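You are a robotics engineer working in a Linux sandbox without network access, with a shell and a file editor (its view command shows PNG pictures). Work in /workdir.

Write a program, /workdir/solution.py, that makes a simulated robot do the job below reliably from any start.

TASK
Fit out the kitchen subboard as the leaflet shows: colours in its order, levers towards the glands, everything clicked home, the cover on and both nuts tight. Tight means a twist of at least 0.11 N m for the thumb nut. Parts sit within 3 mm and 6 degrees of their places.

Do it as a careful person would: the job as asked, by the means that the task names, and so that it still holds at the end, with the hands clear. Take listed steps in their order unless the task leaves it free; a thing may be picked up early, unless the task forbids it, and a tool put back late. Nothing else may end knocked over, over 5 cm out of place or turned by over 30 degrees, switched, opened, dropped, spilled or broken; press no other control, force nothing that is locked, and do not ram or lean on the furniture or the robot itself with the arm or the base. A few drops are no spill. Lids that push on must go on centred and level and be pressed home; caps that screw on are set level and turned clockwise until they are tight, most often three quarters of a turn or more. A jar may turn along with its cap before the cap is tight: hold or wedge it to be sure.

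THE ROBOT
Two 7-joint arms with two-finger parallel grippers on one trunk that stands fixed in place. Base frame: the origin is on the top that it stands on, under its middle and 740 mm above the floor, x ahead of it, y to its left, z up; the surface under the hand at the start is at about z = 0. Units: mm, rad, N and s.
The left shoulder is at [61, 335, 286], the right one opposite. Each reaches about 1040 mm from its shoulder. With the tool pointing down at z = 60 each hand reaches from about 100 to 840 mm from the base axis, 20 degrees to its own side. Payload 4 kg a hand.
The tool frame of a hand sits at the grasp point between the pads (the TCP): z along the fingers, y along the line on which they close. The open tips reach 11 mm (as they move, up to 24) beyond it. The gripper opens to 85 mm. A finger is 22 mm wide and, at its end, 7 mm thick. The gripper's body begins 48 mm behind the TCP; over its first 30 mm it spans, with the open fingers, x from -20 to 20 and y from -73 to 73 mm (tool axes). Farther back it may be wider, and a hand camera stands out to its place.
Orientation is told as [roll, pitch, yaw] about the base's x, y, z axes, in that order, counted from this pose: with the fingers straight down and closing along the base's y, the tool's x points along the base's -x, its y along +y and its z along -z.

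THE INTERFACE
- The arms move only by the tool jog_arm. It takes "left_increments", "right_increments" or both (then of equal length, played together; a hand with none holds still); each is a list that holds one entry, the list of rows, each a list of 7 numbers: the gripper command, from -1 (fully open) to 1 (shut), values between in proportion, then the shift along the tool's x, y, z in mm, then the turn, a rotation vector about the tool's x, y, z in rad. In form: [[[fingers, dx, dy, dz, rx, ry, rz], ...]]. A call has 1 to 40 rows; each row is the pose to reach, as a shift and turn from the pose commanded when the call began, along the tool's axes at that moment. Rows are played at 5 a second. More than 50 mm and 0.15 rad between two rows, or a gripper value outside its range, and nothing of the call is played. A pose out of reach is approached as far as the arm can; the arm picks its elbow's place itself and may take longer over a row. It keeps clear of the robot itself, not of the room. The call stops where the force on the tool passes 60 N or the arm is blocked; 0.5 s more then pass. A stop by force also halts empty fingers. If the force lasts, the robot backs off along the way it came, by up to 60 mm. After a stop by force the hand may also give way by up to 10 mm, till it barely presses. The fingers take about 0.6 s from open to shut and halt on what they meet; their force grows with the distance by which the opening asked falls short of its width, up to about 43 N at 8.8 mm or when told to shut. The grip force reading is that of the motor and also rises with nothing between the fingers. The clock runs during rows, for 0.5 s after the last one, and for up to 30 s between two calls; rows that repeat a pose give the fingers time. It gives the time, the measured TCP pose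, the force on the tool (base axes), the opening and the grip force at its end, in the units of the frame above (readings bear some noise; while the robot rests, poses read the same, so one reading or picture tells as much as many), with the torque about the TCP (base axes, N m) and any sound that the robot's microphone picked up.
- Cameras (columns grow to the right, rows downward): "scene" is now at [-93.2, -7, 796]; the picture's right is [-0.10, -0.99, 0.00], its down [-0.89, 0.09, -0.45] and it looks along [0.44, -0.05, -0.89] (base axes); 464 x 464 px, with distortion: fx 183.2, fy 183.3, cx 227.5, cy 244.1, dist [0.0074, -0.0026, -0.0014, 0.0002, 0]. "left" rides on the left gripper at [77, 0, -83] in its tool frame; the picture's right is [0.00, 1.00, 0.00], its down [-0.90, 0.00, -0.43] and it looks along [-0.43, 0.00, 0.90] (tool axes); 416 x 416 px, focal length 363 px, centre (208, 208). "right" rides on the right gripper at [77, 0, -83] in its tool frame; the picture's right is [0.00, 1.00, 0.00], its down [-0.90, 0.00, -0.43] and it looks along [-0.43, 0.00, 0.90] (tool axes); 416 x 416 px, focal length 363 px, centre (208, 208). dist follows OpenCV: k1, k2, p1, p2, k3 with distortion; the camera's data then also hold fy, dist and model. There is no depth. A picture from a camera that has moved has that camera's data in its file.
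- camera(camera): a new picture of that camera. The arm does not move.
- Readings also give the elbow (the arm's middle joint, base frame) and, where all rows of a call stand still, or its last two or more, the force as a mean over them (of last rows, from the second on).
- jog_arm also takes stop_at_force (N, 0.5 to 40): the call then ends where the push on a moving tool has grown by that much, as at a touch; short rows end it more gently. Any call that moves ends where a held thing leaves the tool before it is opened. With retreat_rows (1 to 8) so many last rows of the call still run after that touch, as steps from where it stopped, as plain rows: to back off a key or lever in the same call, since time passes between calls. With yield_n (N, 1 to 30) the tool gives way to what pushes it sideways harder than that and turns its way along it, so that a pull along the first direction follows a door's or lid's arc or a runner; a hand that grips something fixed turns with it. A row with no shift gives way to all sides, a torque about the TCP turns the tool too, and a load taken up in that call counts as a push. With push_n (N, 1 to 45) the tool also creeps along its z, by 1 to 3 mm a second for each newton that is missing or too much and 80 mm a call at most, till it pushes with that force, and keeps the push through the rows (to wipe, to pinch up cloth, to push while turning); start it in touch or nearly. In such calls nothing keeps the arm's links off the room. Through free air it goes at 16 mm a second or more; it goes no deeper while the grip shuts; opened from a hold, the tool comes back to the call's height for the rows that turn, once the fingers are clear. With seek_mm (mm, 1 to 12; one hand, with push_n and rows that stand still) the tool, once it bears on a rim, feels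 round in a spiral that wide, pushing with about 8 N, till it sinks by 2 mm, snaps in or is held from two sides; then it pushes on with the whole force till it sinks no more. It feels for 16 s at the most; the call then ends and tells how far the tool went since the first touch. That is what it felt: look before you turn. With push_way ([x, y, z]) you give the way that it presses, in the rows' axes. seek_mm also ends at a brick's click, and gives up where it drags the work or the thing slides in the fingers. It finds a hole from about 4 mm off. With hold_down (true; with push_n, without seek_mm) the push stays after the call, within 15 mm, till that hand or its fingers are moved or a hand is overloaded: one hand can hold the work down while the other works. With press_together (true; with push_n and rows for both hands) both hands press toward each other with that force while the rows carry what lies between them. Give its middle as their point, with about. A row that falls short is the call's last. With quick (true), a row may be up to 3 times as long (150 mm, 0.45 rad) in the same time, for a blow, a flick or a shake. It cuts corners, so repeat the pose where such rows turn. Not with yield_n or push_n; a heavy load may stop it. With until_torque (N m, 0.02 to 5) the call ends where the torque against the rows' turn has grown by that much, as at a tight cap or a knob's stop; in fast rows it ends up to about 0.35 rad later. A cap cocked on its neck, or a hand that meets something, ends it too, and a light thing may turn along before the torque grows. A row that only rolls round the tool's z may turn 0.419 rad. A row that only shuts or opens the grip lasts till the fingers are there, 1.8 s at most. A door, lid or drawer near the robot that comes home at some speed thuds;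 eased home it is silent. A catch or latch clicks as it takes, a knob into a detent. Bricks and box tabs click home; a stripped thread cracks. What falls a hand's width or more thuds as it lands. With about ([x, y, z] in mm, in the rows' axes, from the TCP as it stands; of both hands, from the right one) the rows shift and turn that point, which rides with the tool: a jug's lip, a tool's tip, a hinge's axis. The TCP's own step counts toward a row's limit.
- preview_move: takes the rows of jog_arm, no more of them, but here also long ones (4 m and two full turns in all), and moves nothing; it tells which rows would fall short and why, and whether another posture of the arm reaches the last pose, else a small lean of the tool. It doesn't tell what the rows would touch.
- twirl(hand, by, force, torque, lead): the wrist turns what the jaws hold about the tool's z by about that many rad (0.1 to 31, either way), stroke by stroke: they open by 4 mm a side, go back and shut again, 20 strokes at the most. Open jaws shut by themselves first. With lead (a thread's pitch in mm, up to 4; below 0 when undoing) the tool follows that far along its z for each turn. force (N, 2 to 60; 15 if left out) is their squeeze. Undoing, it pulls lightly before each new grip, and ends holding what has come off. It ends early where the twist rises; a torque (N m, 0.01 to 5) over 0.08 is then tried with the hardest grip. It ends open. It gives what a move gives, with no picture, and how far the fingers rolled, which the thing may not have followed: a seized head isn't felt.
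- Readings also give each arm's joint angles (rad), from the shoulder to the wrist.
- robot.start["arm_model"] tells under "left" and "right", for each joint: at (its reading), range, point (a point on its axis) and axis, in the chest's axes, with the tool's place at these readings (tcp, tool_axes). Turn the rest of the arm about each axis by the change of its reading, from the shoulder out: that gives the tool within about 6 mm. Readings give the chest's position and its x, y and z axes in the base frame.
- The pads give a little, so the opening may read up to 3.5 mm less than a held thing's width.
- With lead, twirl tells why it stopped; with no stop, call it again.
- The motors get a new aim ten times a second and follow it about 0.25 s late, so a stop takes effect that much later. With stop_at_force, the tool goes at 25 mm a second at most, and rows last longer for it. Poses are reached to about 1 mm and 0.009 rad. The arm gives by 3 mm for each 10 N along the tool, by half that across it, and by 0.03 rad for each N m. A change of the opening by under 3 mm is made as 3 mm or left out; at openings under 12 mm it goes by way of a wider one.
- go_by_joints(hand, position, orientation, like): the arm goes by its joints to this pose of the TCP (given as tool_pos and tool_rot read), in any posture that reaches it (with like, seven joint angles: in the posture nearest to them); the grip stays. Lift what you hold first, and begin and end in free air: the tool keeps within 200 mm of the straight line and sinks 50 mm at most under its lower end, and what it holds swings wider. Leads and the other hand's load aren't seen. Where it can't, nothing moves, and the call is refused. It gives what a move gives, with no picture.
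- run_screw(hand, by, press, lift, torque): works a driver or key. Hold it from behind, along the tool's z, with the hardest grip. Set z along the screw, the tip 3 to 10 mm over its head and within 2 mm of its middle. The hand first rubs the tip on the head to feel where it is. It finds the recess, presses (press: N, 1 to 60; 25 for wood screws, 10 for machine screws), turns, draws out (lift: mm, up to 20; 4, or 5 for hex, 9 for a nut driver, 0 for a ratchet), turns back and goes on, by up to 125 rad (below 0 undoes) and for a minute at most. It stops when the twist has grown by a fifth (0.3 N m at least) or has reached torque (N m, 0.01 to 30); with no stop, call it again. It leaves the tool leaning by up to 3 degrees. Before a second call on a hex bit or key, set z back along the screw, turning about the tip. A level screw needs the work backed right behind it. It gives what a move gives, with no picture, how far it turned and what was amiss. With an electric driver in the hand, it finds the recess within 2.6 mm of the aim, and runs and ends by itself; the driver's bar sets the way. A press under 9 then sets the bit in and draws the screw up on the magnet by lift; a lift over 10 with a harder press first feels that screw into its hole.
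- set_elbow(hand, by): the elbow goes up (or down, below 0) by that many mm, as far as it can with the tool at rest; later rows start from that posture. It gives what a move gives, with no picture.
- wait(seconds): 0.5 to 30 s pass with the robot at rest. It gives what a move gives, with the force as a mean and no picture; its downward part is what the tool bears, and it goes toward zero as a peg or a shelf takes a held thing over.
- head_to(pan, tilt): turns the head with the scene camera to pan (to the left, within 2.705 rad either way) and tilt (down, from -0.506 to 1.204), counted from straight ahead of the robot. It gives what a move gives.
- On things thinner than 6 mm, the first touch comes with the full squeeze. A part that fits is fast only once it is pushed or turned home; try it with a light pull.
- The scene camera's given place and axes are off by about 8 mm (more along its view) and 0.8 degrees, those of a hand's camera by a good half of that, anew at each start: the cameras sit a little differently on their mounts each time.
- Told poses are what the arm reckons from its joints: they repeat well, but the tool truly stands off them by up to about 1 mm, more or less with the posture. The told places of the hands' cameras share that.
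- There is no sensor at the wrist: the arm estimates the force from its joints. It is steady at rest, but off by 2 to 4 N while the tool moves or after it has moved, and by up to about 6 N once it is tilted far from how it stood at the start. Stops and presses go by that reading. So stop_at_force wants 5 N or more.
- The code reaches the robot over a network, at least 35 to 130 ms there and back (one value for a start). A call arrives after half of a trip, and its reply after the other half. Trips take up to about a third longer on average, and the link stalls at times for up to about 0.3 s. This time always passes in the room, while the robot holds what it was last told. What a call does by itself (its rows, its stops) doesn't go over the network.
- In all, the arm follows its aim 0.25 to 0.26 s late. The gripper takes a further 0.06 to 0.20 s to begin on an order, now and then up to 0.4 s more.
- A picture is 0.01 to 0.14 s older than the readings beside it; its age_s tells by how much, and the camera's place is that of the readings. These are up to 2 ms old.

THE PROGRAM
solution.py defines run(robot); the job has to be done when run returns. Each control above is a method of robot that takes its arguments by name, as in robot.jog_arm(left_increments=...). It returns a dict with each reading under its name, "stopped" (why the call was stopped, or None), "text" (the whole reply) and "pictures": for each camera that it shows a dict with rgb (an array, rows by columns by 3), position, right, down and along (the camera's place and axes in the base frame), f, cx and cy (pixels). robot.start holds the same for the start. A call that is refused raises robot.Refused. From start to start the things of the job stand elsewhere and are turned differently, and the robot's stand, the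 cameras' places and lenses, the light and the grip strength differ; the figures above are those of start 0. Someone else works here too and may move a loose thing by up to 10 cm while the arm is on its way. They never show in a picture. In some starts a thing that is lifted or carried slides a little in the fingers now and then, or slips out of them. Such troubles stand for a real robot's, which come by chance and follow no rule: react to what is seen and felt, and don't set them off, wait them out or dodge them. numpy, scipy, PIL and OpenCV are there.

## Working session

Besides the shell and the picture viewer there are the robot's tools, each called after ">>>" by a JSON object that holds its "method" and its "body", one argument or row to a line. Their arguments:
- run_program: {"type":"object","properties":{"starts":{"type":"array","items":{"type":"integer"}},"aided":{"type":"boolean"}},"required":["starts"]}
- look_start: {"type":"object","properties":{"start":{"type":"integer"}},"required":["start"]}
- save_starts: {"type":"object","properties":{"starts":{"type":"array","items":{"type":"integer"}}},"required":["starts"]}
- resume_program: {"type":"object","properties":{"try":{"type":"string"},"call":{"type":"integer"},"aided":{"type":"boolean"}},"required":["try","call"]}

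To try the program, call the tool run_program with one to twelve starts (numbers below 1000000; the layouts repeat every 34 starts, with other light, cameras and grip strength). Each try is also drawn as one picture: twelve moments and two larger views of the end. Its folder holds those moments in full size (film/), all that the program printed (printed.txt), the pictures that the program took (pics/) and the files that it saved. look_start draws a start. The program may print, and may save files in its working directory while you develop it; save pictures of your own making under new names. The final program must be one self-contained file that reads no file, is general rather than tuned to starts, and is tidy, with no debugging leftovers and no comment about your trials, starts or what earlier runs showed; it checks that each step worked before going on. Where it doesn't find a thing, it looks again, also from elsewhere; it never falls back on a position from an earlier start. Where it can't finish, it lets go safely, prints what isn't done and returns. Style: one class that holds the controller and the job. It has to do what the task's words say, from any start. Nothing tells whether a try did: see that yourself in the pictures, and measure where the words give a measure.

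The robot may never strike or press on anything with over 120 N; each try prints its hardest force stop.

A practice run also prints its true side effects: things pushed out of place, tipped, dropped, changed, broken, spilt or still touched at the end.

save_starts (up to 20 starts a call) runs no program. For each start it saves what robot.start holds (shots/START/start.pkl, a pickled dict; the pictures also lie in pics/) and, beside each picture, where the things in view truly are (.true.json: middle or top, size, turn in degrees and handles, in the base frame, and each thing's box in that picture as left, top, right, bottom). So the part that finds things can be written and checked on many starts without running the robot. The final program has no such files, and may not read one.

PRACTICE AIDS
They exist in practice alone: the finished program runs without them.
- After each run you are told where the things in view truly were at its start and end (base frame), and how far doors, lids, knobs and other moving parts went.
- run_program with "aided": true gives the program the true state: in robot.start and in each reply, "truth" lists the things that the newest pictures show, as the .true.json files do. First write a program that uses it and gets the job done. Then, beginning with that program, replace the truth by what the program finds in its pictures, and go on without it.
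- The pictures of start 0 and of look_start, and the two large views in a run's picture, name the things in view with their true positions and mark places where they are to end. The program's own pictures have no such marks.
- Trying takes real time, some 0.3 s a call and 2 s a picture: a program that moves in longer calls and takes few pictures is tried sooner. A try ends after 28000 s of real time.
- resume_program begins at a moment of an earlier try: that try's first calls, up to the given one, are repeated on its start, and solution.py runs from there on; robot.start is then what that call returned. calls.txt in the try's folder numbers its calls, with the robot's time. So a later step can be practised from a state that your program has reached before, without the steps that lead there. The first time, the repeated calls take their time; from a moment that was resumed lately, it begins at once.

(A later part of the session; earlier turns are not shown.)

```bash
cd /workdir; wc dev/src/*.py; cat dev/src/00_head.py dev/src/10_shapes.py
```

```text
  193  1006  8086 dev/src/00_head.py
  125  1056  7217 dev/src/10_shapes.py
   92   672  5073 dev/src/20_robot.py
  107   622  5191 dev/src/30_vision.py
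  185  1279  9896 dev/src/35_edges.py
  236  1596 13464 dev/src/40_parts.py
  121   797  6205 dev/src/45_grasps.py
  689  4032 37490 dev/src/50_job.py
 1748 11060 92622 total
"""Fits out the kitchen subboard: bars, glands, rail modules, end bracket, cover and nuts.

The head camera finds the enclosure and the leaflet. Each hand camera is calibrated on the
enclosure and then finds the parts by matching their shapes. Every part is looked at closely,
stood up or moved to an open spot if need be, measured in the fingers, fitted by touch and checked.

Lengths are in mm and poses are 4 x 4 matrices, in the base frame unless said otherwise. The
enclosure's own frame has x along the rail, y from the glands to the bar holders, and z up.
"""
import itertools
import math
from functools import lru_cache
from types import SimpleNamespace as Record

import cv2
import numpy as np
from scipy.sparse.csgraph import dijkstra
from scipy.spatial.transform import Rotation

# ------------------------------------------------------------------------------------- geometry

X, Y, Z = np.eye(3)
TOOL_DOWN = np.diag([-1.0, 1.0, -1.0, 1.0])
MOST_PLANES = 14


def pose(position=(0, 0, 0), turn=(0, 0, 0)):
    """A pose from a position and a rotation vector."""
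    result = np.eye(4)
    result[:3, :3] = cv2.Rodrigues(np.asarray(turn, float))[0]
    result[:3, 3] = position
    return result


def turned(axis, angle):
    return pose(turn=axis * angle)


def inverse(frame):
    result = np.eye(4)
    result[:3, :3] = frame[:3, :3].T
    result[:3, 3] = -frame[:3, 3] @ frame[:3, :3]
    return result


def moved(frame, points):
    return np.asarray(points) @ frame[:3, :3].T + frame[:3, 3]


def turn_of(frame):
    return Rotation.from_matrix(frame[:3, :3]).as_rotvec()


def apart(first, second):
    """The distance and the angle between two poses."""
    cosine = (np.sum(first[:3, :3] * second[:3, :3]) - 1) / 2
    return math.dist(first[:3, 3], second[:3, 3]), math.acos(min(1.0, max(-1.0, cosine)))


def wrapped(angle):
    return (angle + math.pi) % math.tau - math.pi


def between(start, end, step, angle_step=0.14):
    """Poses on the straight way from one pose to another, without the first."""
    distance, angle = apart(start, end)
    count = max(1, math.ceil(max(distance / step, angle / angle_step)))
    shift, turn = (end - start)[:3, 3], turn_of(inverse(start) @ end)
    return [pose(share * shift) @ start @ pose(turn=share * turn) for share in np.arange(1, count + 1) / count]


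def grid(*axes):
    return np.stack(np.meshgrid(*axes, indexing="ij"), -1).reshape(-1, len(axes))


def prism(outline, span, paint, axis=2):
    """A solid: the convex hull of an outline, drawn out along an axis."""
    ring = cv2.convexHull(np.float32(outline))[:, 0].astype(float)
    order = ([2, 0, 1], [0, 2, 1], [0, 1, 2])[axis]
    low, high = (np.c_[ring, np.full(len(ring), end)][:, order] for end in sorted(span))
    middle, along = (low + high).mean(0) / 2, np.eye(3)[axis]
    normals = np.vstack([-along, along, np.cross(np.roll(low, -1, 0) - low, along)])
    anchors = np.vstack([low[0], high[0], low])
    normals *= np.sign(((anchors - middle) * normals).sum(1))[:, None]
    normals /= np.linalg.norm(normals, axis=1)[:, None]
    bevels = np.delete(np.vstack([np.eye(3), -np.eye(3)]), (axis, axis + 3), 0)
    planes = np.vstack([np.c_[normals, (normals * anchors).sum(1)], np.c_[bevels, (low @ bevels.T).max(0)]])
    edges = np.stack([np.vstack([low, high, low]),
                      np.vstack([np.roll(low, -1, 0), np.roll(high, -1, 0), high])], 1)
    return Record(planes=planes, corners=np.vstack([low, high]), edges=edges, paint=paint)


def block(x, y, z, paint):
    """A solid box. Each side is a pair of limits, or a number for a span around zero."""
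    x, y, z = (side if isinstance(side, tuple) else (-side, side) for side in (x, y, z))
    return prism(list(itertools.product(x, y)), z, paint)


def column(x, y, radius, z, paint):
    angles = np.arange(12) * math.tau / 12
    return prism(np.c_[x + radius * np.cos(angles), y + radius * np.sin(angles)], z, paint)


def body_of(solids):
    """Solids stacked into arrays for casting rays."""
    centres = np.array([solid.corners.mean(0) for solid in solids])
    return Record(
        planes=np.array([np.resize(solid.planes, (MOST_PLANES, 4)) for solid in solids]),
        paints=np.array([solid.paint for solid in solids]), centres=centres,
        radii=np.array([np.linalg.norm(solid.corners - centre, axis=1).max()
                        for solid, centre in zip(solids, centres)]))


def placed(frame, body):
    normals = body.planes[..., :3] @ frame[:3, :3].T
    planes = np.dstack([normals, body.planes[..., 3] + normals @ frame[:3, 3]])
    return Record(planes=planes, paints=body.paints, centres=moved(frame, body.centres),
                  radii=body.radii)


def grown(body, margin):
    return Record(planes=body.planes + (0, 0, 0, margin), paints=body.paints, centres=body.centres,
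                  radii=body.radii + 2 * margin)


def joined(bodies):
    return Record(**{name: np.concatenate([getattr(body, name) for body in bodies])
                     for name in ("planes", "paints", "centres", "radii")})


def beam(start, end, radius):
    """A round bar between two points, as a body."""
    way = np.subtract(end, start)
    length = np.linalg.norm(way)
    axis = np.cross(Z, way) + 1e-9 * X
    frame = pose(start, axis / np.linalg.norm(axis) * math.acos(way[2] / length))
    return placed(frame, body_of([column(0, 0, radius, (0, length), OTHER)]))


def cast(body, origins, rays, margin=0.0):
    """Where unit rays first meet a body grown by a margin: distance, paint and face normal."""
    origins, rays = np.broadcast_arrays(origins, rays)
    ahead = rays @ body.centres.T - (rays * origins).sum(1)[:, None]
    squared = (body.centres ** 2).sum(1) - 2 * origins @ body.centres.T
    squared += (origins ** 2).sum(1)[:, None] - ahead ** 2
    ray, solid = np.nonzero(squared < (body.radii + 2 * margin + 0.1) ** 2)
    planes = body.planes[solid]
    slope = np.einsum("nkj,nj->nk", planes[..., :3], rays[ray])
    slope[abs(slope) < 1e-9] = 1e-9
    steps = (planes[..., 3] + margin - np.einsum("nkj,nj->nk", planes[..., :3], origins[ray])) / slope
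    entries = np.where(slope < 0, steps, -np.inf)
    entry, leave = entries.max(1), np.where(slope > 0, steps, np.inf).min(1)
    hits = np.nonzero((entry < leave) & (leave > 0))[0]
    hits = hits[np.argsort(-entry[hits])]
    distance, paint = np.full(len(rays), 1e6), np.full(len(rays), TABLE)
    normal = np.zeros((len(rays), 3))
    distance[ray[hits]] = np.maximum(entry[hits], 0)
    paint[ray[hits]] = body.paints[solid[hits]]
    normal[ray[hits]] = planes[hits, entries[hits].argmax(1), :3]
    return distance, paint, normal


def gaps(body, points, reach=30.0):
    """How far each point is from a body, up to reach; below zero inside it."""
    squared = (points ** 2).sum(1)[:, None] - 2 * points @ body.centres.T + (body.centres ** 2).sum(1)
    point, solid = np.nonzero(squared < (body.radii + reach) ** 2)
    planes = body.planes[solid]
    beyond = np.einsum("nkj,nj->nk", planes[..., :3], points[point]) - planes[..., 3]
    result = np.full(len(points), float(reach))
    np.minimum.at(result, point, beyond.max(1))
    return result


def heights(body, points, margin):
    """How high a body grown by a margin reaches over or under each point; 0 on the bare table."""
    return np.maximum(2000 - cast(body, points * (1, 1, 0) + 2000 * Z, -Z, margin)[0], 0)


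def along_edges(solids, spacing):
    """Points spread along the edges of solids, and the edges' directions there."""
    edges = np.vstack([solid.edges for solid in solids])
    ways = edges[:, 1] - edges[:, 0]
    lengths = np.linalg.norm(ways, axis=1)
    counts = np.round(lengths / spacing + 0.25).astype(int)
    index = np.repeat(np.arange(len(edges)), counts)
    shares = np.concatenate([(np.arange(count) + 0.5) / max(count, 1) for count in counts])
    return edges[index, 0] + ways[index] * shares[:, None], ways[index] / lengths[index, None]


def outline_points(solids, spacing):
    return np.vstack([along_edges(solids, spacing)[0]] + [solid.corners for solid in solids])


# ---------------------------------------------------------------------------------------- shapes

TABLE, WHITE, GREY, DARK, BRASS, RED, GREEN, BLUE, YELLOW, ORANGE, TINT, OTHER = range(12)
COLOUR_NAMES = {None: "", DARK: "black ", RED: "red ", GREEN: "green ", BLUE: "blue ",
                YELLOW: "yellow ", ORANGE: "orange "}
SIDES = (-1, 1)
TABLE_X, TABLE_Y = (-700, 700), (-400, 480)
NOTCHES, HOLDERS, STUDS = (-63, -21, 21, 63), {BLUE: -42, GREEN: 42}, ((-116, -64), (116, 64))


def shape(name, solids, spacing, grips=(), ups=(Z,), tints=(None,), folds=1):
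    """A thing's model, with its origin under its middle.

    grips: the face pairs that may be pinched, as (axis, limits in x, y and z).
    ups: its axes that may point up when it lies on the table.
    tints: the colours that its TINT solids come in. folds: its symmetry about z.
    """
    corners = np.vstack([solid.corners for solid in solids])
    low, high = corners.min(0), corners.max(0)
    return Record(name=name, body=body_of(solids), edges=along_edges(solids, spacing),
                  outline=outline_points(solids, 3 * spacing), low=low, high=high,
                  middle=(low + high) / 2, radius=np.linalg.norm(high - low) / 2, tints=tints,
                  grips=[(axis, np.array(limits, float)) for axis, *limits in grips], folds=folds,
                  ups=ups, spacing=spacing,
                  symmetries=[turned(Z, math.tau * k / folds) for k in range(folds)])


def rail_feet(half, outer, paint):
    outline = ((17.8, 5), (17.8, 1.5), (19.3, 0), (outer - 1.5, 0), (outer, 1.5), (outer, 5))
    return [prism([(side * y, z) for y, z in outline], (-half, half), paint, 0) for side in SIDES]


def module_shape(name, half, lever, label, tints):
    width = (-half, half)
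    solids = [block(half, 42.5, (5, 49), WHITE), block(half, 22.3, (48, 68), WHITE),
              block(lever, (-17, -7.5), (68, 76), TINT), block(half - 1.2, label, (67, 68.1), TINT),
              block(half - 1.2, (-18, 1), (67, 68.1), DARK)] + rail_feet(half, 42.5, WHITE)
    grips = [(1, width, (-22.3, 22.3), (49, 68)), (0, width, (-22.3, 22.3), (20, 68)),
             (0, width, (-42.5, 42.5), (5, 49))]
    grips += [(2, width, ends, (0, 49)) for ends in ((-42.5, -23), (23, 42.5))]
    return shape(name, solids, 2, grips, (Z, X, -X, Y, -Y), tints)


def enclosure_shape():
    solids = [block(140, 90, (0, 4), GREY), block(140, (87, 90), (0, 30), GREY),
              block(140, (-90, -87), (0, 10), GREY), block(131.5, 12.5, (0, 5), OTHER),
              block((-118, -108.5), 22, (8.5, 40), GREY), block(108, (-57, -45), (0, 4.2), WHITE)]
    cuts = [-140] + [x + side * 11.3 for x in NOTCHES for side in SIDES] + [140]
    solids += [block(span, (-90, -87), (0, 30), GREY) for span in zip(cuts[::2], cuts[1::2])]
    for side in SIDES:
        solids += [block((side * 137, side * 140), 90, (0, 30), GREY),
                   block(131.5, (side * 12.5, side * 17.5), (10.5, 11.5), OTHER)]
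        solids += [block((side * 140, side * 157), (y - 12, y + 12), (0, 4), GREY) for y in (-60, 60)]
    for colour, x in HOLDERS.items():
        solids += [block((x - 31.6, x + 31.6), (51.4, 72.6), (0, 18), GREY),
                   block((x - 20, x + 20), (58, 66), (17, 18.1), colour)]
        for side in SIDES:
            solids.append(block((x + side * 28.5, x + side * 31.6), (51.4, 72.6), (0, 22), GREY))
            solids += [block((x + side * 12, x + side * 31.6), y, (0, 22), GREY)
                       for y in ((51.4, 54.5), (69.5, 72.6))]
    for x, y in STUDS:
        solids += [column(x, y, 8.1, (0, 57), GREY), column(x, y, 2.8, (57, 71.5), OTHER)]
    return shape("enclosure", solids, 4)


def cover_shape():
    solids = []
    for side in SIDES:
        solids += [block(140, (side * 23.3, side * 90), (29.5, 32.5), WHITE),
                   block((side * 109, side * 140), 90, (29.5, 32.5), WHITE),
                   block(140, (side * 87, side * 90), (0, 32.5), WHITE),
                   block((side * 137, side * 140), 90, (0, 32.5), WHITE),
                   block(29, (side * 47.2, side * 57.2), (32.5, 46), WHITE),
                   column(side * 116, side * 64, 3.9, (31, 32.6), OTHER)]
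    ribs = [(1, (-29, 29), ends, (32.5, 46)) for ends in ((-57.2, -47.2), (47.2, 57.2))]
    return shape("cover", solids, 5, ribs, folds=2)


def gland_shape():
    solids = [block(10.7, 5.5, (0, 20), DARK)]
    solids += [block(14, (side * 1.85, side * 5.5), (0, 20), DARK) for side in SIDES]
    grips = [(axis, (-14, 14), (-5.5, 5.5), (0, 20)) for axis in (1, 0, 2)]
    return shape("gland", solids, 1.5, grips, (Z, Y, X), folds=2)


ENCLOSURE, COVER, GLAND = enclosure_shape(), cover_shape(), gland_shape()
BREAKER = module_shape("breaker", 8.75, 5.8, (10.5, 21), (GREEN, BLUE, ORANGE, YELLOW))
MODULE = module_shape("module", 17.75, 15, (13.8, 20.8), (RED, DARK))
BAR = shape("bar", [block(28, 7, (0, 13), TINT), block(26, 4, (13, 21), BRASS)], 2,
            [(axis, (-28, 28), (-7, 7), (0, 13)) for axis in (1, 0)]
            + [(2, (-26, 26), (-4, 4), (0, 21))], (Z, Y, -Z), (BLUE, GREEN), folds=2)
BRACKET = shape("end bracket", [block(5, 26, (5, 34), GREY)] + rail_feet(5, 26, GREY), 2,
                [(axis, (-5, 5), (-26, 26), (0, 34)) for axis in (1, 0, 2)], (Z, X, Y, -Z), folds=2)
NUT = shape("thumb nut", [column(0, 0, 12.9, (5, 16), DARK), column(0, 0, 7, (0, 5), DARK),
                          column(0, 0, 3.2, (15, 16.1), OTHER)], 1.5,
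            [(1, (-6, 6), (-12.5, 12.5), (5, 16)), (2, (-7, 7), (-7, 7), (0, 16))], (Z, -Z, X), folds=12)
LEAFLET = shape("leaflet", [prism([(0, 0), (4, 0), (153, 263), (149, 265)], (-210, 210), WHITE, 0),
                            block(210, (0, 193), (0, 3), WHITE)]
                + [prism([(6, 3), (180, 3), (130, 220)], (x - 1, x + 1), WHITE, 0) for x in (-145, 145)], 10)
KINDS = (COVER, MODULE, BREAKER, BAR, BRACKET, NUT, GLAND)
WALLS = body_of([block((-800, -750), 1500, (-100, 1500), OTHER), block(1500, (480, 530), (-100, 1500), OTHER)])
TABLE_TOP = body_of([block(1500, 1500, (-200, 0), TABLE)])


def leaflet_steps():
    """The parts in the leaflet's order, each with its seat in the enclosure's frame.

    entry: how far over its seat a part is still clear. aside: how far to the right it comes down.
    early: how far over its seat it may first bear when it is in line. force: what takes it home.
    """
    def step(model, tint, place, entry, early, force, aside=0.0):
        return Record(shape=model, tint=tint, seat=pose(place), entry=entry, early=early, force=force, aside=aside)

    steps = [step(BAR, tint, (x, 62, 18), 7, 1.5, 45) for tint, x in HOLDERS.items()]
    steps += [step(GLAND, None, (x, -88.5, 10), 23, 2, 25) for x in NOTCHES]
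    row = [(MODULE, RED, 36), (MODULE, DARK, 36)]
    row += [(BREAKER, tint, 18) for tint in (GREEN, GREEN, BLUE, BLUE, BLUE, ORANGE, YELLOW, YELLOW)]
    left = -108
    for model, tint, width in row + [(BRACKET, None, 10.5)]:
        steps.append(step(model, tint, (left + width / 2, 0, 6.5), 8, 2, 45, aside=3))
        left += width
    steps.append(step(COVER, None, (0, 0, 30), 19, 1, 20))
    return steps + [step(NUT, None, (x, y, 62.5), 12, 5.5, 5) for x, y in STUDS]
```

```bash
cd /workdir; cat dev/src/20_robot.py dev/src/45_grasps.py
```

```text
# ----------------------------------------------------------------------------------------- robot

SHOULDERS = {"left": np.array([61.0, 335.0, 286.0]), "right": np.array([61.0, -335.0, 286.0])}
MIRROR = {"left": 1, "right": -1}
UPPER_ARM, FOREARM, HAND_LENGTH = 421.0, 314.4, 309.5
NEAREST_WRIST, FARTHEST_WRIST = 252.0, 722.0
WIDEST_OPENING = 85.0
MAST = np.array([(0, 0, 90), (-160, 0, 780)])
TRUNK = joined([body_of([block((-105, 70), 28, (84, 103), OTHER)]), beam(*MAST, 17),
                beam((0, 0, 0), (0, 0, 85), 45), beam((-72, 0, 85), (-72, 0, 127), 18)]
               + [beam((60, 330 * side, 0), (60, 330 * side, 220), 49) for side in SIDES]
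               + [beam(shoulder - 70 * Z, shoulder + 50 * Z, 58) for shoulder in SHOULDERS.values()])


def tip_reach(opening):
    """How far the fingertips stand out beyond the TCP."""
    return 57.15 * math.sqrt(1 - (opening / 114.3 - 0.0924) ** 2) - 32.4


@lru_cache(None)
def hand_model(opening):
    """The gripper with its camera and wrist, in the tool frame."""
    tip, pad = tip_reach(opening), opening / 2
    fingers = []
    links = [block(20, 22, (-100, -48), OTHER), column(0, 0, 40, (-170, -99), OTHER),
             column(0, 0, 48, (-350, -170), OTHER), block((-56, -32), 19, (-119, -79), OTHER),
             block((66, 99), 14, (-114, -81), OTHER), block((35, 85), 46, (-166, -141), OTHER)]
    knuckle = [(pad + 1, tip - 37), (pad + 13, tip - 37), (pad + 31, tip - 43),
               (max(pad + 31, 66), -60), (68, -93), (6, -93)]
    for side in SIDES:
        fingers += [block(11, (side * pad, side * (pad + 7.5)), (tip - 37.5, tip), OTHER),
                    block(11, (side * (pad + 7), side * (pad + 12.5)), (tip - 37, tip - 7), OTHER)]
        links.append(prism([(side * y, z) for y, z in knuckle], (-19.5, 19.5), OTHER, 0))
    tips = outline_points(fingers, 5)
    return Record(body=body_of(fingers + links), fingers=body_of(fingers + links[-2:]),
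                  corners=outline_points(fingers + links[-2:], 99), sparse=outline_points(fingers + links, 99),
                  points=np.vstack([tips, outline_points(links[-2:], 9),
                                    outline_points(links[:-2], 24)]))


def postures(hand, tools):
    """Joint angles with the elbow up for tool poses, and how far they are within the arm's limits."""
    wrists = tools[:, :3, 3] - HAND_LENGTH * tools[:, :3, 2] - SHOULDERS[hand]
    span, bearing = np.linalg.norm(wrists, axis=1), np.arctan2(wrists[:, 1], wrists[:, 0])
    bend = np.arccos(np.clip((span ** 2 - UPPER_ARM ** 2 - FOREARM ** 2) / (2 * UPPER_ARM * FOREARM), -1, 1))
    slope = np.arccos(wrists[:, 2] / span)
    lean = slope - np.arctan2(FOREARM * np.sin(bend), UPPER_ARM + FOREARM * np.cos(bend))
    forearms = Rotation.from_euler("ZY", np.c_[bearing, lean + bend]).as_matrix()
    local = forearms.transpose(0, 2, 1) @ tools[:, :3, :3]
    swing, pitch = np.arctan2(local[:, 1, 2], local[:, 0, 2]), np.arccos(np.clip(local[:, 2, 2], -1, 1))
    roll = np.arctan2(-local[:, 2, 1], local[:, 2, 0])
    play = np.min([2.85 - abs(bearing), 1.9 - abs(swing), pitch - 0.2, 1.9 - pitch, 2.8 - abs(roll)], 0)
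    links = SHOULDERS[hand] + wrists - np.linspace(0, FOREARM, 6)[:, None, None] * forearms[:, :, 2]
    to_mast = np.hypot(links[..., 0] - np.interp(links[..., 2], MAST[:, 2], MAST[:, 0]), links[..., 1]).min(0)
    ease = np.min([span - NEAREST_WRIST, FARTHEST_WRIST - span, 150 * play, to_mast - 80], 0)
    side = MIRROR[hand]
    return np.c_[-side * bearing, lean, 0 * lean, bend, side * swing, pitch, side * roll], ease


def reachable(hand, tools):
    return postures(hand, np.array(tools))[1].min() > 0


def chain_of(model, chest):
    """An arm's joints and tool in the base frame, from the robot's own model of it."""
    tool = pose(model["tcp"])
    tool[:3, :3] = Rotation.from_matrix(np.transpose(model["tool_axes"])).as_matrix()
    return Record(at=np.array(model["at"]), points=moved(chest, model["point"]), tool=chest @ tool,
                  axes=np.array(model["axis"]) @ chest[:3, :3].T)


def limbs(chain, angles):
    """The shoulder, the elbow, the wrist and the tool's pose for some joint angles."""
    frame, joints = np.eye(4), []
    for point, axis, change in zip(chain.points, chain.axes, angles - chain.at):
        joints.append(moved(frame, point))
        frame = frame @ pose(point, axis * change) @ pose(-point)
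    return joints[1], joints[3], joints[5], frame @ chain.tool


def drawn_in(hand, bearing, yaw=None, radius=280, height=340):
    """An upright tool pose close to the shoulder; with no yaw, the camera faces outward."""
    position = SHOULDERS[hand] * (1, 1, 0) + (radius * math.cos(bearing), radius * math.sin(bearing), height)
    return pose(position, Z * (bearing + math.pi if yaw is None else yaw)) @ TOOL_DOWN


def bearing_of(hand, tool):
    """The direction of a tool's wrist from the shoulder, and the tool's yaw."""
    dx, dy, _ = tool[:3, 3] - HAND_LENGTH * tool[:3, 2] - SHOULDERS[hand]
    return math.atan2(dy, dx), math.atan2(-tool[0, 1], tool[1, 1])


# ---------------------------------------------------------------------------------------- grasps

HOVER_HEIGHT, TRAVEL_HEIGHT, RELEASE_HEIGHT = 105.0, 90.0, 2.0
MOST_TILT, MOST_SEATING_TILT = math.radians(64), math.radians(31)


def grasps_of(model):
    """All ways to pinch a model: tool poses in its frame, the widths held, and costs for poor holds."""
    angles = np.radians(np.r_[np.arange(0, 360, 7.5), grid([0, 90, 180, 270], [-3, 3]).sum(1)])
    offsets, depths = grid((0, -2, 2, -4.5, 4.5, -8, 8, -14, 14, -20, 20), (6, 7.5, 9, 11, 13.5, 16.5, 22, 30)).T
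    poses, widths, costs = [], [], []
    for (axis, limits), angle in itertools.product(model.grips, angles):
        sides, centre, closing = np.ptp(limits, axis=1), limits.mean(1), np.eye(3)[axis]
        width, tip = sides[axis], tip_reach(sides[axis])
        frame = pose(centre)
        frame[:3, :3] = np.roll(np.eye(3), axis - 1, 0)
        frame = frame @ turned(Y, angle)
        shares = [[0] if k == axis else np.linspace(-0.475, 0.475, 20) for k in range(3)]
        across, _, along = (grid(*shares) * sides @ frame[:3, :3]).T
        under = abs(across - offsets[:, None]) < 11
        ends = np.where(under, along, 1000).min(1) + depths
        touched = under & (along < ends[:, None]) & (along > ends[:, None] - 37)
        areas = touched.mean(1) * sides.prod() / width
        tools = frame @ np.array([pose((offset, 0, end - tip)) for offset, end in zip(offsets, ends)])
        probes = np.vstack([grid((-11, 0, 11), (-width / 2 - 5, width / 2 + 5), [tip]), grid((-20, 0, 20), [0], [-48])])
        probes = probes @ tools[:, :3, :3].transpose(0, 2, 1) + tools[:, None, :3, 3]
        clear = gaps(model.body, probes.reshape(-1, 3), 3).reshape(len(tools), -1).min(1) > 1.4
        lever = abs(touched @ across / (touched.sum(1) + 1e-6) - (model.middle - centre) @ frame[:3, 0])
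        cost = 900 / (areas + 1) + 0.12 * lever + 0.25 * abs(offsets) + 0.06 * width
        good = clear & (areas > 26)
        for turn, flip in itertools.product(model.symmetries[:(model.folds + 1) // 2], (0, math.pi)):
            poses.append(turn @ tools[good] @ turned(Z, flip))
            widths.append(np.full(good.sum(), round(width)))
            costs.append(cost[good])
    return Record(poses=np.concatenate(poses), widths=np.concatenate(widths), costs=np.concatenate(costs))


GRASPS = {model.name: grasps_of(model) for model in KINDS}


def some_of(grasps, index):
    return Record(**{name: values[index] for name, values in vars(grasps).items()})


def only(grasp, width, cost=0.0):
    return Record(poses=grasp[None], widths=np.array([width]), costs=np.array([cost]))


def tilts_over_table(frame, grasps):
    """How far the tool leans in each grasp of a thing; infinite where the hand would meet the table."""
    tools = frame @ grasps.poses
    tilts = np.arccos(np.clip(-tools[:, 2, 2], -1, 1))
    for width in np.unique(grasps.widths):
        some = np.nonzero((grasps.widths == width) & (tilts < MOST_TILT))[0]
        lowest = (tools[some, 2, :3] @ hand_model(int(width)).sparse.T).min(1) + tools[some, 2, 3]
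        tilts[some[lowest < 1.1]] = np.inf
    return np.where(tilts < MOST_TILT, tilts, np.inf)


def way_out(start, back, points):
    """Poses that lead a hand back along its fingers, and then up till all its points may hover."""
    behind = start @ pose(-back * Z)
    return [start, behind, pose(max(HOVER_HEIGHT - moved(behind, points)[:, 2].min(), 0) * Z) @ behind]


def clearance(scene, tools, opening, load=None):
    """The least gap between a scene and a hand at some poses; below zero if it or its load touches."""
    hand, least = hand_model(round(opening)), 6.0
    for tool in tools:
        least = min(least, gaps(scene.body, moved(tool, hand.points), 6).min())
        if least > 0:
            local = moved(inverse(tool), scene.points)
            near = (abs(local[:, :2]) < 110).all(1) & (local[:, 2] < 35)
            least = min(least, (gaps(hand.body, local[near], 18) - scene.margins[near]).min(initial=6))
        if least > 0 and load is not None and gaps(scene.bare, moved(tool, load), 1).min() < -1.5:
            least = -1
        if least <= 0:
            break
    return least


def is_cramped(scene, tool, width):
    """A quick test: whether the corners of a shut hand's fingers already touch a scene."""
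    return gaps(scene.body, moved(tool, hand_model(round(width)).corners), 1).min() <= 0


def clear_way(hand, scene, ways, opening, load=None):
    """The first of some ways that an arm can follow without touching, and the gap along it."""
    for way in ways:
        tools = way[:1] + [tool for leg in zip(way, way[1:]) for tool in between(*leg, 24)]
        if reachable(hand, tools) and (gap := clearance(scene, tools, opening, load)) > 0:
            return way, gap
    return None, 0


def access(hand, scene, model, frame, grasp, width, step=None):
    """How a hand gets to and from a thing's pose, empty and loaded; None if it can't.

    With a step, the pose is that step's seat.
    """
    tool, load = frame @ grasp, moved(inverse(grasp), model.outline)
    if clearance(scene, [tool], width) <= 0:
        return None
    if gaps(model.body, moved(grasp, hand_model(round(width) + 5).points), 2).min() < 1.2:
        return None
    points = np.vstack([hand_model(round(width)).sparse, load])
    if step:
        entry = pose(step.aside * frame[:3, 0] * np.sign(frame[:3, 0] @ scene.rail) + step.entry * Z) @ tool
        loaded, gap = clear_way(hand, scene, [[tool] + way_out(entry, 0, points)], width)
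    else:
        ways = (way_out(pose(6 * Z) @ tool, back, points) for back in (0, 45, 110))
        loaded, gap = clear_way(hand, scene, ways, width, load)
    for spare, cost in ((7, 0),) if step else ((16, 0), (11, 1), (7.5, 3)):
        ways = (way_out(tool, back, hand_model(round(width)).sparse) for back in (45, 110))
        empty, room = clear_way(hand, scene, ways, width + spare) if loaded else (None, 0)
        if empty:
            return Record(frame=frame, tool=tool, opening=width + spare, empty=empty, loaded=loaded,
                          cost=cost + 6 * math.exp(-min(gap, room) / 1.5))
    return None
```

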